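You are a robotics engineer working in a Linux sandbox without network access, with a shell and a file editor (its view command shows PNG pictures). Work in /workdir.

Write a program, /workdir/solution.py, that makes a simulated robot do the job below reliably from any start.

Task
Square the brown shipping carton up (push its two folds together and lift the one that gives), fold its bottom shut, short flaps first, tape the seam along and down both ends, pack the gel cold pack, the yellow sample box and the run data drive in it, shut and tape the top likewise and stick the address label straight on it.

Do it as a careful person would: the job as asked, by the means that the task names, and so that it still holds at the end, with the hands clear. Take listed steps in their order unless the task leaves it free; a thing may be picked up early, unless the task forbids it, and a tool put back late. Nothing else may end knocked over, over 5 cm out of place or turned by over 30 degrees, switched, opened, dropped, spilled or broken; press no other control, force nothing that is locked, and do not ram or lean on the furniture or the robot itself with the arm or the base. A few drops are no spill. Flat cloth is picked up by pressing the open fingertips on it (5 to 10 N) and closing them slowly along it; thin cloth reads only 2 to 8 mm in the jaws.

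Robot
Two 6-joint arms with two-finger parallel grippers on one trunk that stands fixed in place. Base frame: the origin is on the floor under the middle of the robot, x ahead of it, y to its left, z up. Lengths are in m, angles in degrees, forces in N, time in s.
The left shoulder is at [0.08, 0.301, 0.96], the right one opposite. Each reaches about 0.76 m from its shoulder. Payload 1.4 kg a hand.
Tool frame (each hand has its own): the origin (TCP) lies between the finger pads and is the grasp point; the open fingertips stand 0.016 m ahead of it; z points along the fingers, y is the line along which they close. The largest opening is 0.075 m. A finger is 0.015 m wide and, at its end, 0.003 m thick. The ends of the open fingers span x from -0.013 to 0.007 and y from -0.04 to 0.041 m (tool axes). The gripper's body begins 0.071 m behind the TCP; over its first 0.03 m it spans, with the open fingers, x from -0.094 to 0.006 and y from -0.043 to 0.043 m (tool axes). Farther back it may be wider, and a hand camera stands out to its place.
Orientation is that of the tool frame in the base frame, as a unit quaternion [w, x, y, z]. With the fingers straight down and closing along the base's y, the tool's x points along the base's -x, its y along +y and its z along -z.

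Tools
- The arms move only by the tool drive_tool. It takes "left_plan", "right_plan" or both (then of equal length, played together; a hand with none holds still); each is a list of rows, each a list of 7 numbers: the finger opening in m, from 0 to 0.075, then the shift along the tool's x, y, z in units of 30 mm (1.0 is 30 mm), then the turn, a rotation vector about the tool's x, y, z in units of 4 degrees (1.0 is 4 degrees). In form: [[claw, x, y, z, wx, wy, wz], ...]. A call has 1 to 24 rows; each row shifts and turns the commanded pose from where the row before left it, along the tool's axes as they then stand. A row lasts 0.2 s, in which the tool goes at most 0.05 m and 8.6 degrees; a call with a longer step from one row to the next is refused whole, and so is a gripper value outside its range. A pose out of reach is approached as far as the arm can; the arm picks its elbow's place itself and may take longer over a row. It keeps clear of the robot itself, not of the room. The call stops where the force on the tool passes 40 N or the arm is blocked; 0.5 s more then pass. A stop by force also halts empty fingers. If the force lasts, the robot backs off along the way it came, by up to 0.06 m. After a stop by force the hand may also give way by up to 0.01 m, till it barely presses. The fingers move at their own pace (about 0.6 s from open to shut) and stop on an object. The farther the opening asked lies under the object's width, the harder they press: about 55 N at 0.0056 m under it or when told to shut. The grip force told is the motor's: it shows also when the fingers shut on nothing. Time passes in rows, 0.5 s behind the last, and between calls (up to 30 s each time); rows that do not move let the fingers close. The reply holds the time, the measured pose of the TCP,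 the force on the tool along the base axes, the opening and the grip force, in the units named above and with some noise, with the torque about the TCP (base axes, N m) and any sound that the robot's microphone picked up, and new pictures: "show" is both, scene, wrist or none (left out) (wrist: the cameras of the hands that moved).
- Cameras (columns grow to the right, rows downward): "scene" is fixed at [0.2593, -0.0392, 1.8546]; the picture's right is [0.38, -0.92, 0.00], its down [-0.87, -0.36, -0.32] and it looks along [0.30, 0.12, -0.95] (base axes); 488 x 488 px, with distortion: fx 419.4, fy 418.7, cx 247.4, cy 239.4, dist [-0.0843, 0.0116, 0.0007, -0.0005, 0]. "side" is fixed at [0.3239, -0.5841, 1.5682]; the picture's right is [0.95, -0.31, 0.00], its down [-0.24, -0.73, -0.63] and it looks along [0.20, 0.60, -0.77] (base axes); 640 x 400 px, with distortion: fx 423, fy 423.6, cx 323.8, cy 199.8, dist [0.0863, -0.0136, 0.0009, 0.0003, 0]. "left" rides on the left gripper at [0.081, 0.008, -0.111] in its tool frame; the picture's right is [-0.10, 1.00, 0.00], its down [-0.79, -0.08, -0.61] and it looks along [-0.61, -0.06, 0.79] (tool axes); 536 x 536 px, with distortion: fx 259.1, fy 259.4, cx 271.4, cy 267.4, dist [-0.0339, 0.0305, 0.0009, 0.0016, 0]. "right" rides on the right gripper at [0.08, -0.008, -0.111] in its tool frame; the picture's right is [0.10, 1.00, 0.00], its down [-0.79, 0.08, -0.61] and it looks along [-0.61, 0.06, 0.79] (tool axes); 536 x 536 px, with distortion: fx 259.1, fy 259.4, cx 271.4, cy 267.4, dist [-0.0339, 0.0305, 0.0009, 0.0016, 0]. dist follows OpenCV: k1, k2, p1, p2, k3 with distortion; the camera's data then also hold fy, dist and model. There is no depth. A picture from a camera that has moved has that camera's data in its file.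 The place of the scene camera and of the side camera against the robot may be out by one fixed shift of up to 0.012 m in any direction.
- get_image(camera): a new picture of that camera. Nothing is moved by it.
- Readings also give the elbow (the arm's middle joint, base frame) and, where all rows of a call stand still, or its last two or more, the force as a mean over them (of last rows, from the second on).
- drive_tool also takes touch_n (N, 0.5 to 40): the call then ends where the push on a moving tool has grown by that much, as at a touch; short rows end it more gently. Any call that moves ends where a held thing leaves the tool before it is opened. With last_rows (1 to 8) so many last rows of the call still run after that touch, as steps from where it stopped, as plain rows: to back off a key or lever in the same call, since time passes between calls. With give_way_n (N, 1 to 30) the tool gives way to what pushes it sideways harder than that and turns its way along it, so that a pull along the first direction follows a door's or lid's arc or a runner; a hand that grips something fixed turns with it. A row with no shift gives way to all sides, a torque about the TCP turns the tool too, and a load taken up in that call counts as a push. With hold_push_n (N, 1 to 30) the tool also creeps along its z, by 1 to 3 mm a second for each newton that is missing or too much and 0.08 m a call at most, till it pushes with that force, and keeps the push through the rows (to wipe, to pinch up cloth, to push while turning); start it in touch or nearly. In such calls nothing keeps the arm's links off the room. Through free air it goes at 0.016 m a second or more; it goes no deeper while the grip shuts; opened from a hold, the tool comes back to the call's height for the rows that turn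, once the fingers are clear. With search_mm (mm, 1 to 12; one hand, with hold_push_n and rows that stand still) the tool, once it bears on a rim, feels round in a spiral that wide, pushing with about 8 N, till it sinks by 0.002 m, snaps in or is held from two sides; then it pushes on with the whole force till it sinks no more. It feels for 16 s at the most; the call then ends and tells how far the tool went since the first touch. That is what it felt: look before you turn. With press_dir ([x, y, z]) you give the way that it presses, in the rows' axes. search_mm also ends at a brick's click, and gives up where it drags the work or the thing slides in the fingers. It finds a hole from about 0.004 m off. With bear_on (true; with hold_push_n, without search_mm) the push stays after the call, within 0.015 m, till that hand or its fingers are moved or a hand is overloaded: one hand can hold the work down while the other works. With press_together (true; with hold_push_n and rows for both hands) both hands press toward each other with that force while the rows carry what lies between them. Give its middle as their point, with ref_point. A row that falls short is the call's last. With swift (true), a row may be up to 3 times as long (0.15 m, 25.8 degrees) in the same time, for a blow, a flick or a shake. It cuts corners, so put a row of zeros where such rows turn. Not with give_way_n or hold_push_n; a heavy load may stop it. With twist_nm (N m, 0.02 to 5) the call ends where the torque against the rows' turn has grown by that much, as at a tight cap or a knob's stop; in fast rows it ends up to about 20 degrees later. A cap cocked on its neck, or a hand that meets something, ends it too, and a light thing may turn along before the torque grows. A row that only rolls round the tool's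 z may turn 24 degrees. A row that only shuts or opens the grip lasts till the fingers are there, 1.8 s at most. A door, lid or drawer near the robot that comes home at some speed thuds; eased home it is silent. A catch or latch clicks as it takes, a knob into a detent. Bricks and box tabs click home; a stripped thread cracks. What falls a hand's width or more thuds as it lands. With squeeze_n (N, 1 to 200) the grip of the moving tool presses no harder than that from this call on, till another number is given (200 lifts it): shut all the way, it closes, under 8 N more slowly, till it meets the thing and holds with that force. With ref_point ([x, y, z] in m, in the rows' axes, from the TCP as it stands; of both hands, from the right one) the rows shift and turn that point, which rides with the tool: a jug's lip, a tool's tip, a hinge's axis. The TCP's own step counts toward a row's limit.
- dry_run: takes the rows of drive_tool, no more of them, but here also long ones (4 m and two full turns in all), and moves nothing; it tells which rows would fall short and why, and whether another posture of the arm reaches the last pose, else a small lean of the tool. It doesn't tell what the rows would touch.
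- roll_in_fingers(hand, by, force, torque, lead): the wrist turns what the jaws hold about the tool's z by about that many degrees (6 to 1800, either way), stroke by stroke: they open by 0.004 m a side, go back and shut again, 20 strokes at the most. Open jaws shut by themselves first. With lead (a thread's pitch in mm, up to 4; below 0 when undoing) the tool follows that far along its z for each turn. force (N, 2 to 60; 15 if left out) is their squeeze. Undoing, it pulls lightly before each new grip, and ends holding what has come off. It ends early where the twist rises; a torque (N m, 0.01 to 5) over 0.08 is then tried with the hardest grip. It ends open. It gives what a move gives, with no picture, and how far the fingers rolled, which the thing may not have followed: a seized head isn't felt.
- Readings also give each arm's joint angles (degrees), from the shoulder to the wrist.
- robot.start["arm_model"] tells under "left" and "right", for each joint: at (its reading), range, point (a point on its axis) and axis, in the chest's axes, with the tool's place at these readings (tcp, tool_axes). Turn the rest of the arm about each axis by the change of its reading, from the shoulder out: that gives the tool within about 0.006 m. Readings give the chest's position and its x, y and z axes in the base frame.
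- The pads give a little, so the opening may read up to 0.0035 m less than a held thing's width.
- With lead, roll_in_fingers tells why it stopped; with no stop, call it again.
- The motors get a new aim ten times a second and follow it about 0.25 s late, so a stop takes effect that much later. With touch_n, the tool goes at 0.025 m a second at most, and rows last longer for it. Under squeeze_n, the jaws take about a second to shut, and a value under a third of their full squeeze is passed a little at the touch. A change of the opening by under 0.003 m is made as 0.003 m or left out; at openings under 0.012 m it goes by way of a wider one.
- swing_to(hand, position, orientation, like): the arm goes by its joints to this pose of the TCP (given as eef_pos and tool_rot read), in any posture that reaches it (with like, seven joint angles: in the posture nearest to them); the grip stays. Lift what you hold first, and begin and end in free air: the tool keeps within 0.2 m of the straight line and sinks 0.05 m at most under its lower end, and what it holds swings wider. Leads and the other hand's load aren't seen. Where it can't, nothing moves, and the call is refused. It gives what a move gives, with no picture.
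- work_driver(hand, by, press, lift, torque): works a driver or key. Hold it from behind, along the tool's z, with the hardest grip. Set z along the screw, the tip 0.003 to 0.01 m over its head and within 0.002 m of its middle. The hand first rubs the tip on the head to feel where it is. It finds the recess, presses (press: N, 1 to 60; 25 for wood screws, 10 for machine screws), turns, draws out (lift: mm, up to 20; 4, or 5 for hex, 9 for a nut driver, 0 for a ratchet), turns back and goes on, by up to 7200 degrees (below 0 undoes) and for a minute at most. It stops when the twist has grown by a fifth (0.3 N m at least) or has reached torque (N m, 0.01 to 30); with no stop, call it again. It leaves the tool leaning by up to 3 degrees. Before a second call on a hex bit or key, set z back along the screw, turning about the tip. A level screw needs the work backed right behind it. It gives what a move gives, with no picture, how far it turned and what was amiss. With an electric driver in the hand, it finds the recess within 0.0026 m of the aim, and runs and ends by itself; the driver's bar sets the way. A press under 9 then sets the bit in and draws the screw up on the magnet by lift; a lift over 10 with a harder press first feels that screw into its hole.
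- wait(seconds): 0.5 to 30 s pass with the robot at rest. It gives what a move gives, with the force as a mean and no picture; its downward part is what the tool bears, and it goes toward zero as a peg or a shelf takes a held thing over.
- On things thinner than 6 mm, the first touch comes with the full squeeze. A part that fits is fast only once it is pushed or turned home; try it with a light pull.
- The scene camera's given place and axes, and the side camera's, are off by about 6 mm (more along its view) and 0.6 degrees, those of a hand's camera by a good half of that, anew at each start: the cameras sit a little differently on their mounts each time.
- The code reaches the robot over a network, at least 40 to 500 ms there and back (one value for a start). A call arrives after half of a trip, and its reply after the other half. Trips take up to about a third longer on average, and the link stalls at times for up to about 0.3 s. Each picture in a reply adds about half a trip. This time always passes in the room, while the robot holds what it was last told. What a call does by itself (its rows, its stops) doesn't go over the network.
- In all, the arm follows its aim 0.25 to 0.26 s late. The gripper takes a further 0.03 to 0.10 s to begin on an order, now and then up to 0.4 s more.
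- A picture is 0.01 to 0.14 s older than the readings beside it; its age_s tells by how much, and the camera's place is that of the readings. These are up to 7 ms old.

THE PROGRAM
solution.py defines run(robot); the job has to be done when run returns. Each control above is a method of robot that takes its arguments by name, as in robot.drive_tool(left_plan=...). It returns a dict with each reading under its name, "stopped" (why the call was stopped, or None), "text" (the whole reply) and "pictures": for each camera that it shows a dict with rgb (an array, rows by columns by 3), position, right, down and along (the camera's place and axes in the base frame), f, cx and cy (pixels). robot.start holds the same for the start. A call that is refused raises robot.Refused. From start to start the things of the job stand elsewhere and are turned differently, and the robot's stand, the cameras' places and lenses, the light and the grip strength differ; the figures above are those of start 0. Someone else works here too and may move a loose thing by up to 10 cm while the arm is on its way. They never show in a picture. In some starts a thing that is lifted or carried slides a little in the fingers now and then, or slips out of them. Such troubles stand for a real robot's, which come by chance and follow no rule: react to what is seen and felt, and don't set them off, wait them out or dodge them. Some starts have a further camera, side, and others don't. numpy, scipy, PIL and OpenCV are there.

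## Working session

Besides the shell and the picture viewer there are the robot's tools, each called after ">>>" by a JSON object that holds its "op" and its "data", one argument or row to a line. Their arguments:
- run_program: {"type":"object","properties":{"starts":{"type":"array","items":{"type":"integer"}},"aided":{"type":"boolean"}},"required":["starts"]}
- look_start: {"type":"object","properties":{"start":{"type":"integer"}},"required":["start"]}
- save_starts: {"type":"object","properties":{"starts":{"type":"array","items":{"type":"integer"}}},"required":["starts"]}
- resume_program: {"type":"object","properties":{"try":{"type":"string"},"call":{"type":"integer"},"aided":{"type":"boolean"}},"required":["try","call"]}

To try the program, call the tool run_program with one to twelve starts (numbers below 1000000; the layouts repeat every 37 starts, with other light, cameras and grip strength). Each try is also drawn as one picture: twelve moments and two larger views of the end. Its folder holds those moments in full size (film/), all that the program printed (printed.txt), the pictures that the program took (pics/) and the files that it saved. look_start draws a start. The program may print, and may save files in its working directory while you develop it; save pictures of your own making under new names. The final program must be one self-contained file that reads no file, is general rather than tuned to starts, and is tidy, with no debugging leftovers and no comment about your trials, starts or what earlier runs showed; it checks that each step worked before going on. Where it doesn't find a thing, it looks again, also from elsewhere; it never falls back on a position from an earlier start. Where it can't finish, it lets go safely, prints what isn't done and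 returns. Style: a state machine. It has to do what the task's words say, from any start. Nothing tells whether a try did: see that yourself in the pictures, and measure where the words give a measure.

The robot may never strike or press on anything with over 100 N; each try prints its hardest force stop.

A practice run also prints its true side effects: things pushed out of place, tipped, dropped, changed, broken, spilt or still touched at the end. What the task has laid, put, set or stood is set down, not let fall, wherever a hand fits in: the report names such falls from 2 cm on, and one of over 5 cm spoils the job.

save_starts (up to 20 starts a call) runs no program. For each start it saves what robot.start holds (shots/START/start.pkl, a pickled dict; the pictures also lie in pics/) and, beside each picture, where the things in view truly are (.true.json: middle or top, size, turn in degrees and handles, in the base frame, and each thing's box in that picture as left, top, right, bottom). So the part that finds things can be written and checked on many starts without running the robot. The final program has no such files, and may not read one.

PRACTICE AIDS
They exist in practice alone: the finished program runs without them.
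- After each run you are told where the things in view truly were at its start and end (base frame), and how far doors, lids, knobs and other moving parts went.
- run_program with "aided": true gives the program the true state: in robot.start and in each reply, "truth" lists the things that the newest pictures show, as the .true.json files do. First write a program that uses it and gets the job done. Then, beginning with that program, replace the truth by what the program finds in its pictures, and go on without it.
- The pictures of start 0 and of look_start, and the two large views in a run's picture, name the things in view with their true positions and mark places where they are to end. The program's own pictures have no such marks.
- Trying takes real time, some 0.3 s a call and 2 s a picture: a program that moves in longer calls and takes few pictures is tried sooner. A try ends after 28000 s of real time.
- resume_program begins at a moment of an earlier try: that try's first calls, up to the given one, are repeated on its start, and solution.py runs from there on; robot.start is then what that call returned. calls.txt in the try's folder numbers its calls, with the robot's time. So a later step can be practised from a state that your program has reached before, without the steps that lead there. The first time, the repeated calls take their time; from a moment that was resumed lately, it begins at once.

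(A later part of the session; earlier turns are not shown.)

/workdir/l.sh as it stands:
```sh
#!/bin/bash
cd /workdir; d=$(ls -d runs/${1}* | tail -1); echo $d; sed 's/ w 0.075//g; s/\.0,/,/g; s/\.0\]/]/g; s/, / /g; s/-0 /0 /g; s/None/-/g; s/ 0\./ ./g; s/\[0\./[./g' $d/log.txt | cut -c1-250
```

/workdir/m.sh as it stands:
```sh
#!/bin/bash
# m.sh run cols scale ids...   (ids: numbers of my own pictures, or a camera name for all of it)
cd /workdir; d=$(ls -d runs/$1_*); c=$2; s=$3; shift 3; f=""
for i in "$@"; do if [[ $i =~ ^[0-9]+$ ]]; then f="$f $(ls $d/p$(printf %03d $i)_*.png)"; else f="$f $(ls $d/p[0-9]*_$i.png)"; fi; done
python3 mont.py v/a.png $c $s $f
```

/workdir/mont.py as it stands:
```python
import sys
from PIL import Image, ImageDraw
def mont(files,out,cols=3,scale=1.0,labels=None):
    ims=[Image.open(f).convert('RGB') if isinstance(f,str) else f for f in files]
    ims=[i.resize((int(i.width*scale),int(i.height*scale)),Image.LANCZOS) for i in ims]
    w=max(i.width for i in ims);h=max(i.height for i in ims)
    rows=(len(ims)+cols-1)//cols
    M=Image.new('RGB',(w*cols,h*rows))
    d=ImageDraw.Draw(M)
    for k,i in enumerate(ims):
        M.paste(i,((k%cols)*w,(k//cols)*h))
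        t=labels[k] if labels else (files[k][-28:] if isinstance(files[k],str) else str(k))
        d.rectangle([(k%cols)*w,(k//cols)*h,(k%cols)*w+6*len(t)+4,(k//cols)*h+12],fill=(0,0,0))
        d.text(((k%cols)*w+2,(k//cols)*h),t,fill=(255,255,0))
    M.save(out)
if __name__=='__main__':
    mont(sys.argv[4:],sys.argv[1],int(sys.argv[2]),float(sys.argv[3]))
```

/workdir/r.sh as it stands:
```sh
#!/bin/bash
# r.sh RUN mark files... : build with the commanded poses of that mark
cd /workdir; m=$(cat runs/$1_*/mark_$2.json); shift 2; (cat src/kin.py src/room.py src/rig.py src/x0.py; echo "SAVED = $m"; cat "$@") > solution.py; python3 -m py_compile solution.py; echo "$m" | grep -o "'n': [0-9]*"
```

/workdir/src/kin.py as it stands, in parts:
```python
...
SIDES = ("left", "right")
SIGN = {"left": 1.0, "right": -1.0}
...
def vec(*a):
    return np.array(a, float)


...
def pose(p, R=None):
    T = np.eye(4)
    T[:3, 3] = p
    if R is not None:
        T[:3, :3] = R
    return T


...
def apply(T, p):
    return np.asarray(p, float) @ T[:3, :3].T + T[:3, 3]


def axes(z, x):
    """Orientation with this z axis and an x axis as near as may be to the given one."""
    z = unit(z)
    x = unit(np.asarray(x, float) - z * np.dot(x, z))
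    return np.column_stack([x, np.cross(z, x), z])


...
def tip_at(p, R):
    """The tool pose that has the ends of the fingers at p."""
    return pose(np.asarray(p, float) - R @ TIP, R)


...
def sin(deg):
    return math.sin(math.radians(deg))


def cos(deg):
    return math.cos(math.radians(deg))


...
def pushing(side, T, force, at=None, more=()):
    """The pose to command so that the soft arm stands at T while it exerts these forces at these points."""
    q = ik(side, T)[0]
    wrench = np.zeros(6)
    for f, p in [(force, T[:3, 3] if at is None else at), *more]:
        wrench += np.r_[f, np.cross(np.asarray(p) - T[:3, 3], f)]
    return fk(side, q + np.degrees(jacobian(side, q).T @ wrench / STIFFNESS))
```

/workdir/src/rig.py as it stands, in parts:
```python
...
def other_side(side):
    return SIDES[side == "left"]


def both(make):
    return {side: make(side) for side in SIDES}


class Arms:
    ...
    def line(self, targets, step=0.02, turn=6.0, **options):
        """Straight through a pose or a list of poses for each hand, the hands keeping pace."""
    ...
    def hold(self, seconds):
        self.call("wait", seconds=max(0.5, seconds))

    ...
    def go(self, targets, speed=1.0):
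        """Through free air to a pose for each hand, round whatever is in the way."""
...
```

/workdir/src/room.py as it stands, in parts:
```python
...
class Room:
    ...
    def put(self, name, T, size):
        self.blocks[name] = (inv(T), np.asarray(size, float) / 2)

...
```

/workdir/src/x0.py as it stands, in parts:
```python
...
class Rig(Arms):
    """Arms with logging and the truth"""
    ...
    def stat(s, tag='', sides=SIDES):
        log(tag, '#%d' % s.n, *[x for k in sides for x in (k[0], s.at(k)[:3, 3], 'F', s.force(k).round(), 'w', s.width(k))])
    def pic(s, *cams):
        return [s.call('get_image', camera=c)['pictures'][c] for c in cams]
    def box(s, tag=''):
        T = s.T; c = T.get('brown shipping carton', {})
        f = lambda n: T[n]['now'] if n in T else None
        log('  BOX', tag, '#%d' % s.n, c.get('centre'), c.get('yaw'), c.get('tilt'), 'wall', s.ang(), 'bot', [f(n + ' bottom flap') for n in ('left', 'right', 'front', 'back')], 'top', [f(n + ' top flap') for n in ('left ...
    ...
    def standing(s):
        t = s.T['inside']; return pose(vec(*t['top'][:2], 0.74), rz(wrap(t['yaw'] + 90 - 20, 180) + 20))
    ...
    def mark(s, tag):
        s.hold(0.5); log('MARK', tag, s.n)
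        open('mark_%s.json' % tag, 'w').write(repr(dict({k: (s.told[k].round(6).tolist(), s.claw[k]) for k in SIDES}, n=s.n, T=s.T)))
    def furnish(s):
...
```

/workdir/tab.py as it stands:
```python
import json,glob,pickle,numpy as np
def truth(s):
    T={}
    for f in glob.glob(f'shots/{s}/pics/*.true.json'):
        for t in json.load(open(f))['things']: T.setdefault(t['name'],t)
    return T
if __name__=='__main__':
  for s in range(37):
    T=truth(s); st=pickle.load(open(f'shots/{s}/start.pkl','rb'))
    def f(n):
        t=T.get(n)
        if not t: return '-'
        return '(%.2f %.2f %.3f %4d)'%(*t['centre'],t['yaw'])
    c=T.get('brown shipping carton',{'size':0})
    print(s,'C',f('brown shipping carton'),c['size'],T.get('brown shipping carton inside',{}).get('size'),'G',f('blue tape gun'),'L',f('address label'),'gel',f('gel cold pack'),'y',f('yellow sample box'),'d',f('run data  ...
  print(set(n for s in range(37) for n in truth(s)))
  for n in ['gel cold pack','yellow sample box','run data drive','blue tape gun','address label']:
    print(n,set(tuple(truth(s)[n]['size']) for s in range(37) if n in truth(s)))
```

>>> {"op": "resume_program", "data": {
  "try": "021_start3",
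  "call": 68,
  "aided": true
}}

```text
start 3: the program ran to its end; ended at 219 s after 41 calls; force stops 0; side effects: none; picture: runs/022_start3/film.png
truly, at the start (base frame, m): brown shipping carton middle [0.489, 0.168, 0.742], turned -91.0 degrees; gel cold pack middle [0.426, 0.609, 0.757], turned -134.0 degrees; brown shipping carton inside top [0.444, 0.168, 0.828], turned -91.0 degrees; yellow sample box middle [0.485, 0.538, 0.765], turned -137.0 degrees; run data drive middle [0.544, 0.467, 0.754], turned -141.0 degrees; address label middle [0.391, -0.358, 0.821], turned -88.0 degrees; brown shipping carton back bottom flap middle [0.392, -0.001, 0.752], turned to 0.0 degrees (shut 90.0, open 0.0); brown shipping carton right bottom flap middle [0.396, -0.036, 0.745], turned to -0.0 degrees (shut 90.0, open 0.0); brown shipping carton front bottom flap middle [0.395, 0.169, 0.742], turned to 0.0 degrees (shut 90.0, open 0.0); brown shipping carton back wall middle [0.486, -0.002, 0.752], turned to 178.0 degrees (shut 90.0, open 0.0); brown shipping carton left bottom flap middle [0.399, 0.204, 0.749], turned to 0.0 degrees (shut 90.0, open 0.0); blue tape gun middle [0.43, -0.203, 0.774], turned 12.0 degrees; brown shipping carton left wall middle [0.489, 0.203, 0.749], turned to 2.0 degrees (shut 90.0, open 0.0); brown shipping carton back top flap middle [0.58, -0.004, 0.752], turned to 0.0 degrees (shut 90.0, open 0.0); outgoing goods board middle [0.485, 0.538, 0.742], turned -140.0 degrees; brown shipping carton front top flap middle [0.583, 0.166, 0.742], turned to 0.0 degrees (shut 90.0, open 0.0)
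truly, at the end (base frame, m): brown shipping carton middle [0.363, -0.01, 0.876], turned -87.0 degrees; gel cold pack middle [0.426, 0.609, 0.757], turned -134.0 degrees; brown shipping carton inside top [0.45, -0.007, 0.921], turned -87.0 degrees; yellow sample box middle [0.485, 0.538, 0.765], turned -137.0 degrees; run data drive middle [0.544, 0.467, 0.754], turned -141.0 degrees; address label middle [0.391, -0.358, 0.821], turned -88.0 degrees; brown shipping carton right bottom flap middle [0.456, -0.099, 0.949], turned to 52.6 degrees (shut 90.0, open 0.0); brown shipping carton left bottom flap middle [0.444, 0.102, 0.966], turned to 11.7 degrees (shut 90.0, open 0.0); brown shipping carton back bottom flap middle [0.538, -0.012, 0.97], turned to -1.5 degrees (shut 90.0, open 0.0); brown shipping carton front bottom flap middle [0.363, -0.01, 0.97], turned to 0.0 degrees (shut 90.0, open 0.0); brown shipping carton left wall middle [0.445, 0.111, 0.876], turned to 86.8 degrees (shut 90.0, open 0.0); brown shipping carton right wall middle [0.455, -0.133, 0.876], turned to 86.8 degrees (shut 90.0, open 0.0); brown shipping carton back wall middle [0.537, -0.012, 0.876], turned to 93.2 degrees (shut 90.0, open 0.0); brown shipping carton left top flap middle [0.445, 0.111, 0.787], turned to 0.0 degrees (shut 90.0, open 0.0); brown shipping carton right top flap middle [0.455, -0.132, 0.787], turned to 1.8 degrees (shut 90.0, open 0.0); brown shipping carton back top flap middle [0.536, -0.012, 0.783], turned to 1.1 degrees (shut 90.0, open 0.0)
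truly, parts that move: brown shipping carton back bottom flap turns from 90 (shut) to 0 (open) degrees: 0 at the start, -2 to 0 on the way, -1.5 at the end; brown shipping carton right bottom flap turns from 90 (shut) to 0 (open) degrees: -0 at the start, -0 to 104.5 on the way, 52.6 at the end; brown shipping carton front bottom flap turns from 90 (shut) to 0 (open) degrees: 0 at the start, 0 to 0 on the way, 0 at the end; brown shipping carton back wall turns from 90 (shut) to 0 (open) degrees: 178 at the start, 81.8 to 178 on the way, 93.2 at the end; brown shipping carton left bottom flap turns from 90 (shut) to 0 (open) degrees: 0 at the start, 0 to 25.6 on the way, 11.7 at the end; brown shipping carton left wall turns from 90 (shut) to 0 (open) degrees: 2 at the start, 2 to 98.2 on the way, 86.8 at the end; brown shipping carton back top flap turns from 90 (shut) to 0 (open) degrees: 0 at the start, 0 to 1.9 on the way, 1.1 at the end; brown shipping carton front top flap turns from 90 (shut) to 0 (open) degrees: 0 at the start, 0 to 0.3 on the way, -0 at the end
```

```bash
cd /workdir && ./l.sh; ./m.sh 022 3 0.6 15 16 17 19 21 23
```

```text
runs/022_start3
[(- 67) (- 67) (- 67) (- 67) (- 83) (- 83) (- 83) (- 83) (- 83) (- 83) (- 83) (- 83) (- 83) (- 83)]
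  BOX down #87 [.372 .062 .876] -90.0 90 wall 98.2 bot [0 0 0 0] top [0 0 .3 1.2]
  BOX free #89 [.371 .062 .876] -90.0 90 wall 97.8 bot [0 0 0 0] top [0 0 .3 1.2]
[[1 0 0 .458] [0 1 0 .063] [0 0 1 .74] [0 0 0 1]]
MARK stand 90
in #92 l [.463 .172 .948] F [3 9 7] w .0 r [.461 -0.038 .954] F [-3 -7 6] w .0
  BOX 90 #93 [.371 .052 .876] -90.0 90 wall 87.0 bot [22 69.3 0 -2] top [0 0 .3 1]
  BOX free #96 [.368 .048 .876] -89.0 90 wall 86.9 bot [10.2 40.6 0 -1.5] top [0 0 .3 .4]
in #97 l [.465 .158 .937] F [0 6 13] w .0 r [.457 -0.026 .923] F [-2 -2 3] w .0
  BOX 120 #98 [.368 .032 .876] -89.0 90 wall 87.7 bot [25.6 104.5 0 -1.5] top [0 0 .3 1.9]
  BOX free #101 [.364 .021 .876] -88.0 90 wall 87.5 bot [11.7 60 0 -1.5] top [0 0 .3 1.2]
in #102 l [.459 .157 .903] F [0 2 3] w .0 r [.46 -0.028 .905] F [-1 2 3] w .0
  BOX 140 #103 [.364 -0.01 .876] -88.0 90 wall 86.8 bot [20.2 62.2 0 -1.5] top [0 0 0 1.2]
  BOX free #106 [.363 -0.01 .876] -87.0 90 wall 86.8 bot [11.7 52.6 0 -1.5] top [0 1.8 0 1.1]
  BOX later #108 [.363 -0.01 .876] -87.0 90 wall 86.8 bot [11.7 52.6 0 -1.5] top [0 1.8 0 1.1]
MARK short 109
```

View /workdir/v/a.png

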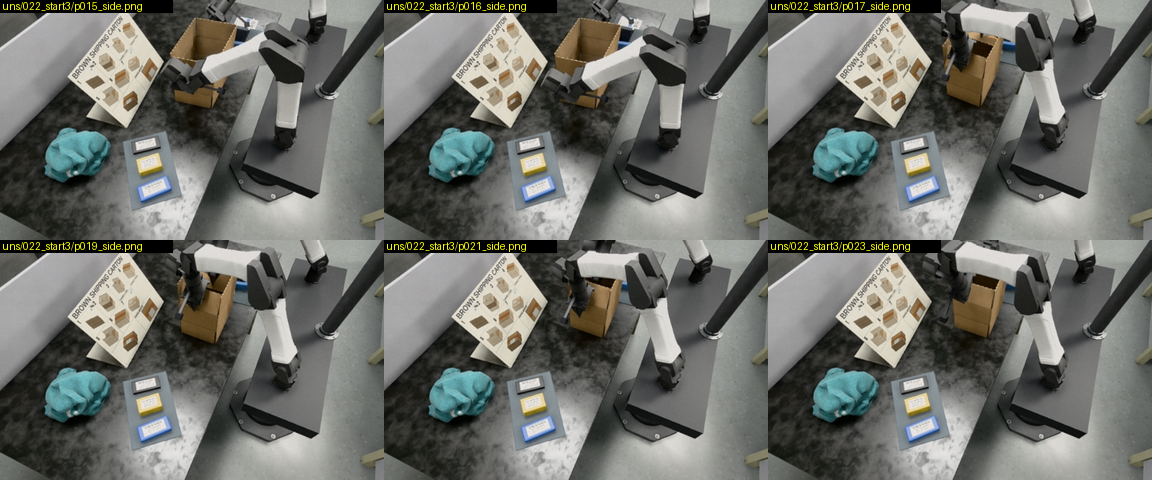

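```bash
cd /workdir && cat > src/e9.py <<'E'

def run(robot):
    g = Rig(robot); g.furnish()
    S = g.standing(); g.room.put('box', S @ pose((0, 0, 0.135)), (0.18, 0.25, 0.27))
    def short(side, a, off=0, f=0, r=0.06):
        s = SIGN[side]; n = vec(0, s * cos(a), sin(a)); lean = np.interp(a, [0, 60, 90, 140], [65, 45, 35, 15])
        p = apply(S, vec(0, s * 0.1205, 0.1825) + r * vec(0, -s * sin(a), cos(a)) + (0.006 + off) * n)
        return pushing(side, tip_at(p, S[:3, :3] @ axes([0, -s * sin(lean), -cos(lean)], [0, s, -1])), S[:3, :3] @ (-f * n), p)
    g.go(both(lambda k: short(k, 0, 0.035)))
    g.line(both(lambda k: short(k, 0, 0)))
    for a in (20, 40, 65, 90):
        g.line(both(lambda k: [short(k, b, 0, 1.5) for b in (a - 10, a)]), step=0.015); g.stat('in'); g.pic('side'); g.box(a)
    for top in (120, 140, 155):
        g.line(both(lambda k: [short(k, a, 0, 2) for a in np.linspace(90, top, 4)]), step=0.015); g.stat('in'); g.pic('side'); g.box(top); g.hold(2)
        g.line(both(lambda k: [short(k, 90, 0.01), short(k, 60, 0.02)]), step=0.015); g.pic('side'); g.box('free')
    g.hold(5); g.pic('side'); g.box('later')
    g.mark('short')
E
./r.sh 022 stand src/e9.py && python3 mock.py 3 | tail -5; cat mock.py
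```

```text
'n': 90
sim time 23
!! margin #91 left -8.297 [-10.0, 37.0, 68.0, 96.0, 27.0, -113.0]
!! margin #92 left -2.672 [-8.0, 35.0, 71.0, 91.0, 26.0, -108.0]
"""perfect-tracking stand-in: only to check reach and syntax before a real try"""
import sys,os,pickle,glob,json,importlib.util,numpy as np
from tab import truth
from scipy.spatial.transform import Rotation as Ro
arg=sys.argv[1]
if arg.isdigit():
    st=pickle.load(open(f'shots/{arg}/start.pkl','rb')); st['truth']=list(truth(int(arg)).values())
else:
    d=pickle.load(open(arg,'rb')); st=dict(d['r']); st['truth']=list(d['T'].values()); st['pictures']=pickle.load(open('shots/0/start.pkl','rb'))['pictures']
src=open('solution.py').read()
os.makedirs('/tmp/mk',exist_ok=True); os.chdir('/tmp/mk')
S={'__name__':'s'}; exec(compile(src,'solution.py','exec'),S)
if 'SAVED' in S:
    st['truth']=list(S['SAVED']['T'].values())
    for k in ('left','right'):
        T=np.array(S['SAVED'][k][0]); x,y,z,w=Ro.from_matrix(T[:3,:3]).as_quat(); st[k+'_eef_pos']=list(T[:3,3]); st[k+'_tool_rot']=[w,x,y,z]; st[k+'_joint angles']=list(np.insert(S['ik'](k,T)[0],2,0)); st[k+'_grip_width']=S['SAVED'][k][1]
class R:
    class Refused(Exception): pass
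    start=st
    def __init__(s): s.T={k:S['read_pose'](st,k) for k in ('left','right')}; s.t=0; s.w={'left':.075,'right':.075}
    def rep(s):
        r=dict(st); r['text']='time'; r['time']=round(s.t,1); r['stopped']=None; r['pictures']={}
        for k,T in s.T.items():
            x,y,z,w=Ro.from_matrix(T[:3,:3]).as_quat(); r[k+'_eef_pos']=list(T[:3,3]); r[k+'_tool_rot']=[w,x,y,z]
            r[k+'_joint angles']=list(np.insert(S['ik'](k,T)[0],2,0)); r[k+'_grip_width']=s.w[k]
        return r
    def drive_tool(s,**kw):
        for k in s.T:
            for row in kw.get(k+'_plan',[]):
                assert np.linalg.norm(row[1:4])*.03<=.05 and (np.linalg.norm(row[4:])*4<=8.6), row
                s.T[k]=s.T[k]@S['pose'](np.array(row[1:4])*.03,Ro.from_rotvec(np.radians(np.array(row[4:])*4)).as_matrix()); s.w[k]=row[0]
        s.t+=.7+.2*len(kw.get('left_plan') or kw.get('right_plan'))
        return s.rep()
    def get_image(s,camera): r=s.rep(); r['pictures']={camera:st['pictures'][camera]}; return r
    def swing_to(s,**k): return s.rep()
    def wait(s,seconds): return s.rep()
rr=R()
try: S['run'](rr)
except Exception:
    import traceback; print(traceback.format_exc()[-600:])
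print('sim time',round(rr.t))
L=open('log.txt').read().split('\n')
print('\n'.join(l for l in L if '!!' in l or len(sys.argv)>2) or 'ok')
```

```bash
cd /workdir && sed -i 's/axes(\[0, -s \* sin(lean), -cos(lean)\], \[0, s, -1\])/axes([0.3 * sin(lean), -s * sin(lean), -cos(lean)], [0, s, -1])/' src/e9.py && ./r.sh 022 stand src/e9.py && python3 mock.py 3 | tail -5
```

```text
'n': 90
sim time 23
ok
```

>>> {"op": "resume_program", "data": {
  "try": "022_start3",
  "call": 90,
  "aided": true
}}

```text
start 3: the program ran to its end; ended at 227 s after 28 calls; force stops 0; side effects: none; picture: runs/023_start3/film.png
truly, at the start (base frame, m): brown shipping carton middle [0.489, 0.168, 0.742], turned -91.0 degrees; gel cold pack middle [0.426, 0.609, 0.757], turned -134.0 degrees; brown shipping carton inside top [0.444, 0.168, 0.828], turned -91.0 degrees; yellow sample box middle [0.485, 0.538, 0.765], turned -137.0 degrees; run data drive middle [0.544, 0.467, 0.754], turned -141.0 degrees; address label middle [0.391, -0.358, 0.821], turned -88.0 degrees; brown shipping carton back bottom flap middle [0.392, -0.001, 0.752], turned to 0.0 degrees (shut 90.0, open 0.0); brown shipping carton right bottom flap middle [0.396, -0.036, 0.745], turned to -0.0 degrees (shut 90.0, open 0.0); brown shipping carton front bottom flap middle [0.395, 0.169, 0.742], turned to 0.0 degrees (shut 90.0, open 0.0); brown shipping carton back wall middle [0.486, -0.002, 0.752], turned to 178.0 degrees (shut 90.0, open 0.0); brown shipping carton left bottom flap middle [0.399, 0.204, 0.749], turned to 0.0 degrees (shut 90.0, open 0.0); blue tape gun middle [0.43, -0.203, 0.774], turned 12.0 degrees; brown shipping carton left wall middle [0.489, 0.203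, 0.749], turned to 2.0 degrees (shut 90.0, open 0.0); brown shipping carton back top flap middle [0.58, -0.004, 0.752], turned to 0.0 degrees (shut 90.0, open 0.0); outgoing goods board middle [0.485, 0.538, 0.742], turned -140.0 degrees; brown shipping carton front top flap middle [0.583, 0.166, 0.742], turned to 0.0 degrees (shut 90.0, open 0.0)
truly, at the end (base frame, m): brown shipping carton middle [0.363, -0.019, 0.876], turned -80.0 degrees; gel cold pack middle [0.426, 0.609, 0.757], turned -134.0 degrees; brown shipping carton inside top [0.448, -0.004, 0.921], turned -80.0 degrees; yellow sample box middle [0.485, 0.538, 0.765], turned -137.0 degrees; run data drive middle [0.544, 0.467, 0.754], turned -141.0 degrees; address label middle [0.391, -0.358, 0.821], turned -88.0 degrees; brown shipping carton left bottom flap middle [0.43, 0.095, 0.964], turned to 19.5 degrees (shut 90.0, open 0.0); brown shipping carton right bottom flap middle [0.467, -0.104, 0.956], turned to 39.6 degrees (shut 90.0, open 0.0); brown shipping carton front bottom flap middle [0.363, -0.019, 0.97], turned to -0.1 degrees (shut 90.0, open 0.0); brown shipping carton back bottom flap middle [0.537, -0.003, 0.97], turned to -1.4 degrees (shut 90.0, open 0.0); brown shipping carton left wall middle [0.428, 0.109, 0.876], turned to 85.1 degrees (shut 90.0, open 0.0); brown shipping carton back wall middle [0.536, -0.003, 0.876], turned to 94.9 degrees (shut 90.0, open 0.0); brown shipping carton right wall middle [0.47, -0.131, 0.876], turned to 85.1 degrees (shut 90.0, open 0.0); brown shipping carton left top flap middle [0.428, 0.109, 0.787], turned to 0.0 degrees (shut 90.0, open 0.0); brown shipping carton front top flap middle [0.362, -0.019, 0.783], turned to -0.4 degrees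 (shut 90.0, open 0.0); brown shipping carton back top flap middle [0.535, -0.003, 0.783], turned to 1.4 degrees (shut 90.0, open 0.0)
truly, parts that move: brown shipping carton back bottom flap turns from 90 (shut) to 0 (open) degrees: 0 at the start, -4.2 to 0 on the way, -1.4 at the end; brown shipping carton right bottom flap turns from 90 (shut) to 0 (open) degrees: -0 at the start, -0 to 50.8 on the way, 39.6 at the end; brown shipping carton front bottom flap turns from 90 (shut) to 0 (open) degrees: 0 at the start, -0.1 to 0 on the way, -0.1 at the end; brown shipping carton back wall turns from 90 (shut) to 0 (open) degrees: 178 at the start, 81.8 to 178 on the way, 94.9 at the end; brown shipping carton left bottom flap turns from 90 (shut) to 0 (open) degrees: 0 at the start, 0 to 39.1 on the way, 19.5 at the end; brown shipping carton left wall turns from 90 (shut) to 0 (open) degrees: 2 at the start, 2 to 98.2 on the way, 85.1 at the end; brown shipping carton back top flap turns from 90 (shut) to 0 (open) degrees: 0 at the start, 0 to 2.1 on the way, 1.4 at the end; brown shipping carton front top flap turns from 90 (shut) to 0 (open) degrees: 0 at the start, -0.5 to 0.6 on the way, -0.4 at the end
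```

```bash
cd /workdir && ./l.sh; ./m.sh 023 3 0.6 1 2 4 7 9 11
```

```text
runs/023_start3
in #93 l [.458 .19 .98] F [1 6 -0] w .0 r [.454 -0.065 .99] F [-4 -5 -1] w .0
  BOX 20 #94 [.372 .06 .876] -90.0 90 wall 88.8 bot [8.6 13 0 0] top [0 0 0 1.2]
in #95 l [.462 .178 .981] F [-2 5 0] w .0 r [.459 -0.05 .982] F [-3 -6 -1] w .0
  BOX 40 #96 [.371 .06 .876] -90.0 90 wall 84.7 bot [12.4 32.2 0 -0.7] top [0 0 0 .9]
in #97 l [.468 .175 .962] F [-1 9 1] w .0 r [.46 -0.036 .973] F [-4 -8 2] w .0
  BOX 65 #98 [.37 .06 .876] -90.0 90 wall 83.6 bot [11.9 48.5 0 -4.2] top [0 0 0 .9]
in #99 l [.46 .144 .948] F [-2 1 2] w .0 r [.459 -0.017 .944] F [-4 -3 -1] w .0
  BOX 90 #100 [.37 -0.013 .876] -85.0 90 wall 87.6 bot [3.2 39.9 0 -1.5] top [0 0 .6 1]
in #101 l [.461 .133 .928] F [-4 2 4] w .0 r [.452 -0.018 .908] F [-5 -3 -0] w .0
  BOX 120 #102 [.371 -0.013 .876] -85.0 90 wall 87.6 bot [23.6 39.9 0 -1.5] top [0 0 .4 1.2]
  BOX free #105 [.367 -0.015 .876] -83.0 90 wall 86.6 bot [10.2 39.8 0 -1.5] top [0 0 .5 1.1]
in #106 l [.458 .146 .904] F [-4 2 2] w .0 r [.455 -0.028 .894] F [-1 -1 1] w .0
  BOX 140 #107 [.368 -0.015 .876] -83.0 90 wall 86.6 bot [39 39.8 0 -1.5] top [0 0 -0.5 2.1]
  BOX free #110 [.365 -0.018 .876] -81.0 90 wall 85.8 bot [19.3 39.7 0 -1.5] top [0 0 -0.4 1.5]
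in #111 l [.459 .159 .897] F [1 0 5] w .0 r [.457 -0.036 .889] F [0 0 0] w .0
  BOX 155 #112 [.365 -0.018 .876] -81.0 90 wall 85.8 bot [33.3 39.7 -0.1 -1.5] top [0 0 -0.4 1.5]
  BOX free #115 [.363 -0.019 .876] -80.0 90 wall 85.1 bot [19.5 39.6 -0.1 -1.4] top [0 0 -0.4 1.4]
  BOX later #117 [.363 -0.019 .876] -80.0 90 wall 85.1 bot [19.5 39.6 -0.1 -1.4] top [0 0 -0.4 1.4]
MARK short 118
```

View /workdir/v/a.png

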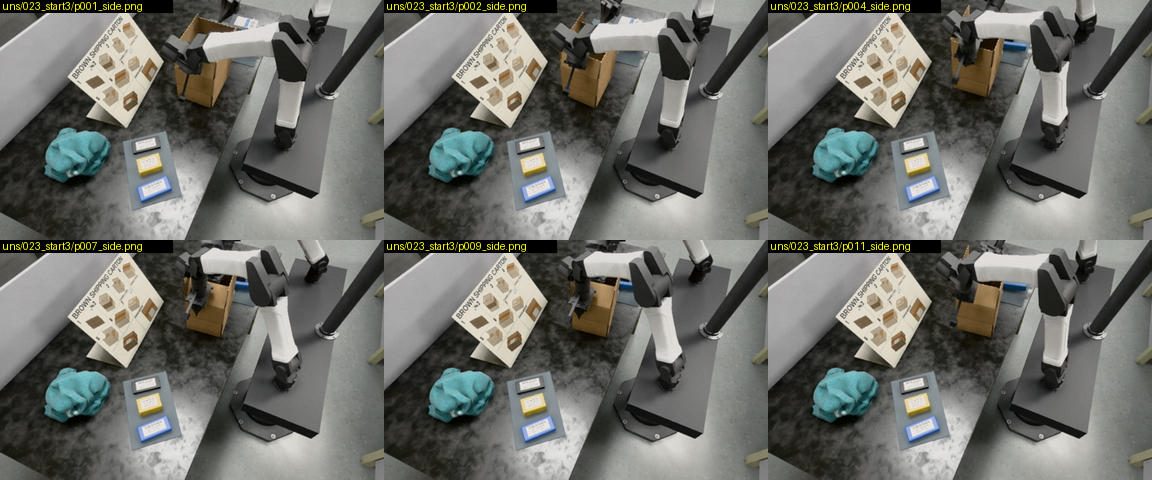

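```bash
cd /workdir
cat > src/e9.py <<'E'

def run(robot):
    g = Rig(robot); g.furnish()
    S = g.standing(); g.room.put('box', S @ pose((0, 0, 0.135)), (0.18, 0.25, 0.27))
    def tip(side, inward, h, lean, fin=0, fdown=0):
        s = SIGN[side]; p = apply(S, vec(0, s * (0.1205 - inward), 0.1825 + h))
        return pushing(side, tip_at(p, S[:3, :3] @ axes([0.3 * sin(lean), -s * sin(lean), -cos(lean)], [0, s, -1])), S[:3, :3] @ vec(0, -s * fin, -fdown), p)
    for k in SIDES:
        o = other_side(k); S = g.standing(); g.room.put('box', S @ pose((0, 0, 0.135)), (0.18, 0.25, 0.27))
        g.go({k: tip(k, -0.035, 0.065, 60), o: tip(o, -0.035, -0.012, 60)})
        g.line({k: tip(k, -0.006, 0.065, 60), o: tip(o, -0.006, -0.012, 60)})
        for inw, h, lean, fi, fd in ((0.02, 0.062, 58, 4, 0), (0.045, 0.048, 50, 4, 2), (0.058, 0.025, 42, 2, 4), (0.06, 0.004, 35, 0, 4), (0.053, -0.022, 25, -1, 4), (0.04, -0.042, 15, -2, 4), (0.03, -0.052, 12, -3, 4)):
            g.line({k: tip(k, inw, h, lean, fi, fd), o: tip(o, -0.006, -0.012, 60, max(fi, 0))}, step=0.012); g.stat('in'); g.pic('side'); g.box(h)
        g.hold(2)
        g.line({k: [tip(k, 0.05, 0, 25), tip(k, 0.03, 0.06, 40)], o: tip(o, -0.035, -0.012, 60)}, step=0.015); g.pic('side'); g.box('free')
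        g.line({k: tip(k, -0.04, 0.1, 50)})
    g.hold(5); g.pic('side', 'scene'); g.box('later')
    g.mark('short')
E
./r.sh 022 stand src/e9.py && python3 mock.py 3 | tail -5
```

```text
'n': 90
sim time 41
ok
```

>>> {"op": "resume_program", "data": {
  "try": "022_start3",
  "call": 90,
  "aided": true
}}

```text
start 3: the program ran to its end; ended at 243 s after 44 calls; force stops 0; side effects: none; picture: runs/024_start3/film.png
truly, at the start (base frame, m): brown shipping carton middle [0.489, 0.168, 0.742], turned -91.0 degrees; gel cold pack middle [0.426, 0.609, 0.757], turned -134.0 degrees; brown shipping carton inside top [0.444, 0.168, 0.828], turned -91.0 degrees; yellow sample box middle [0.485, 0.538, 0.765], turned -137.0 degrees; run data drive middle [0.544, 0.467, 0.754], turned -141.0 degrees; address label middle [0.391, -0.358, 0.821], turned -88.0 degrees; brown shipping carton back bottom flap middle [0.392, -0.001, 0.752], turned to 0.0 degrees (shut 90.0, open 0.0); brown shipping carton right bottom flap middle [0.396, -0.036, 0.745], turned to -0.0 degrees (shut 90.0, open 0.0); brown shipping carton front bottom flap middle [0.395, 0.169, 0.742], turned to 0.0 degrees (shut 90.0, open 0.0); brown shipping carton back wall middle [0.486, -0.002, 0.752], turned to 178.0 degrees (shut 90.0, open 0.0); brown shipping carton left bottom flap middle [0.399, 0.204, 0.749], turned to 0.0 degrees (shut 90.0, open 0.0); blue tape gun middle [0.43, -0.203, 0.774], turned 12.0 degrees; brown shipping carton left wall middle [0.489, 0.203, 0.749], turned to 2.0 degrees (shut 90.0, open 0.0); brown shipping carton back top flap middle [0.58, -0.004, 0.752], turned to 0.0 degrees (shut 90.0, open 0.0); outgoing goods board middle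 [0.485, 0.538, 0.742], turned -140.0 degrees; brown shipping carton front top flap middle [0.583, 0.166, 0.742], turned to 0.0 degrees (shut 90.0, open 0.0)
truly, at the end (base frame, m): brown shipping carton middle [0.371, 0.077, 0.876], turned -89.0 degrees; gel cold pack middle [0.426, 0.609, 0.757], turned -134.0 degrees; brown shipping carton inside top [0.457, 0.078, 0.921], turned -89.0 degrees; yellow sample box middle [0.485, 0.538, 0.765], turned -137.0 degrees; run data drive middle [0.544, 0.467, 0.754], turned -141.0 degrees; address label middle [0.391, -0.358, 0.821], turned -88.0 degrees; brown shipping carton right bottom flap middle [0.46, -0.009, 0.944], turned to 61.4 degrees (shut 90.0, open 0.0); brown shipping carton left wall middle [0.456, 0.197, 0.876], turned to 87.7 degrees (shut 90.0, open 0.0); brown shipping carton front bottom flap middle [0.371, 0.077, 0.97], turned to -0.2 degrees (shut 90.0, open 0.0); brown shipping carton left bottom flap middle [0.455, 0.16, 0.945], turned to 59.1 degrees (shut 90.0, open 0.0); brown shipping carton back bottom flap middle [0.545, 0.073, 0.97], turned to -0.9 degrees (shut 90.0, open 0.0); brown shipping carton right wall middle [0.46, -0.047, 0.876], turned to 87.7 degrees (shut 90.0, open 0.0); brown shipping carton left top flap middle [0.456, 0.197, 0.787], turned to 0.0 degrees (shut 90.0, open 0.0); brown shipping carton back wall middle [0.544, 0.073, 0.876], turned to 92.3 degrees (shut 90.0, open 0.0); brown shipping carton right top flap middle [0.46, -0.047, 0.787], turned to -0.0 degrees (shut 90.0, open 0.0); brown shipping carton front top flap middle [0.371, 0.077, 0.783], turned to 0.2 degrees (shut 90.0, open 0.0)
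truly, parts that move: brown shipping carton back bottom flap turns from 90 (shut) to 0 (open) degrees: 0 at the start, -0.9 to 0 on the way, -0.9 at the end; brown shipping carton right bottom flap turns from 90 (shut) to 0 (open) degrees: -0 at the start, -0 to 112.2 on the way, 61.4 at the end; brown shipping carton front bottom flap turns from 90 (shut) to 0 (open) degrees: 0 at the start, -0.2 to 0 on the way, -0.2 at the end; brown shipping carton back wall turns from 90 (shut) to 0 (open) degrees: 178 at the start, 82.2 to 178 on the way, 92.3 at the end; brown shipping carton left bottom flap turns from 90 (shut) to 0 (open) degrees: 0 at the start, 0 to 112.8 on the way, 59.1 at the end; brown shipping carton left wall turns from 90 (shut) to 0 (open) degrees: 2 at the start, 2 to 97.8 on the way, 87.7 at the end; brown shipping carton back top flap turns from 90 (shut) to 0 (open) degrees: 0 at the start, 0 to 0.6 on the way, 0.6 at the end; brown shipping carton front top flap turns from 90 (shut) to 0 (open) degrees: 0 at the start, -0.6 to 0.6 on the way, 0.2 at the end
```

```bash
cd /workdir && ./l.sh; ./m.sh 024 3 0.6 2 7 10 15 17 18
```

```text
runs/024_start3
in #93 l [.459 .176 .998] F [0 5 2] w .0 r [.451 -0.079 .92] F [0 -4 0] w .0
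  BOX .062 #94 [.372 .06 .876] -90.0 90 wall 90.3 bot [20 0 0 0] top [0 0 .3 1.2]
in #95 l [.457 .15 .987] F [-4 5 2] w .0 r [.451 -0.079 .92] F [-1 -5 -0] w .0
  BOX .048 #96 [.371 .06 .876] -90.0 90 wall 90.2 bot [42.9 0 0 0] top [0 0 .3 1.2]
in #97 l [.459 .132 .964] F [-5 2 2] w .0 r [.451 -0.079 .919] F [-2 -3 0] w .0
  BOX .025 #98 [.371 .06 .876] -90.0 90 wall 90.2 bot [72.3 0 0 0] top [0 0 .3 1.2]
in #99 l [.46 .128 .944] F [1 -1 3] w .0 r [.453 -0.08 .919] F [-1 -1 1] w .0
  BOX .004 #100 [.371 .06 .876] -90.0 90 wall 90.2 bot [93.8 0 0 0] top [0 0 .3 1.2]
in #101 l [.455 .136 .913] F [-3 0 1] w .0 r [.453 -0.079 .919] F [-1 -1 1] w .0
  BOX -0.022 #102 [.371 .115 .876] -91.0 90 wall 89.7 bot [102 0 0 0] top [0 0 .6 .6]
in #103 l [.451 .158 .885] F [-3 2 -1] w .0 r [.453 -0.079 .919] F [0 0 1] w .0
  BOX -0.042 #104 [.371 .146 .876] -91.0 90 wall 89.4 bot [59.2 0 0 0] top [0 0 .6 .6]
in #105 l [.45 .17 .876] F [0 0 -1] w .0 r [.453 -0.079 .919] F [-1 -1 2] w .0
  BOX -0.052 #106 [.371 .146 .876] -91.0 90 wall 89.4 bot [59.2 0 0 0] top [0 0 .6 .6]
  BOX free #109 [.371 .146 .876] -91.0 90 wall 89.4 bot [59.2 0 0 0] top [0 0 .6 .6]
in #113 l [.457 .286 .914] F [0 3 -0] w .0 r [.451 .033 1.002] F [-3 -6 -1] w .0
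  BOX .062 #114 [.375 .145 .877] -89.0 90 wall 87.2 bot [59.1 19.9 -0.2 0] top [0 0 .6 .6]
in #115 l [.457 .285 .914] F [0 4 -0] w .0 r [.452 .06 .988] F [-3 -6 0] w .0
  BOX .048 #116 [.375 .145 .876] -89.0 90 wall 87.2 bot [59.1 43.4 -0.2 0] top [0 0 .6 .6]
in #117 l [.457 .285 .914] F [1 4 0] w .0 r [.453 .078 .966] F [-2 -3 2] w .0
  BOX .025 #118 [.375 .145 .876] -89.0 90 wall 87.3 bot [59.1 66.2 -0.2 -0.7] top [0 0 .5 .6]
in #119 l [.455 .286 .914] F [0 0 -1] w .0 r [.455 .082 .944] F [-6 -3 2] w .0
  BOX .004 #120 [.376 .144 .876] -89.0 90 wall 87.7 bot [59.1 86.6 -0.2 -0.9] top [0 0 .4 .6]
in #121 l [.455 .286 .914] F [-1 -1 -1] w .0 r [.456 .072 .915] F [-1 -2 2] w .0
  BOX -0.022 #122 [.376 .136 .876] -89.0 90 wall 87.7 bot [59.1 112.2 -0.2 -0.9] top [0 0 .4 .6]
!! margin #123 right -3.983 [43 71 15 84 84 -42]
in #123 l [.455 .286 .914] F [-1 -1 0] w .0 r [.45 .059 .899] F [-4 -3 4] w .0
  BOX -0.042 #124 [.374 .087 .877] -88.0 90 wall 87.7 bot [59.3 99.7 -0.2 -0.9] top [0 0 0 .6]
!! margin #125 right -4.004 [42 72 14 86 85 -42]
in #125 l [.455 .286 .914] F [0 -1 -1] w .0 r [.45 .057 .899] F [-2 0 4] w .0
  BOX -0.052 #126 [.375 .086 .877] -88.0 90 wall 87.7 bot [59.4 99.7 -0.2 -0.9] top [0 0 -0.6 .6]
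!! margin #128 right -1.803 [42 66 24 80 84 -42]
  BOX free #129 [.371 .077 .876] -89.0 90 wall 87.7 bot [59.1 61.4 -0.2 -0.9] top [0 0 .2 .6]
  BOX later #133 [.371 .077 .876] -89.0 90 wall 87.7 bot [59.1 61.4 -0.2 -0.9] top [0 0 .2 .6]
MARK short 134
```

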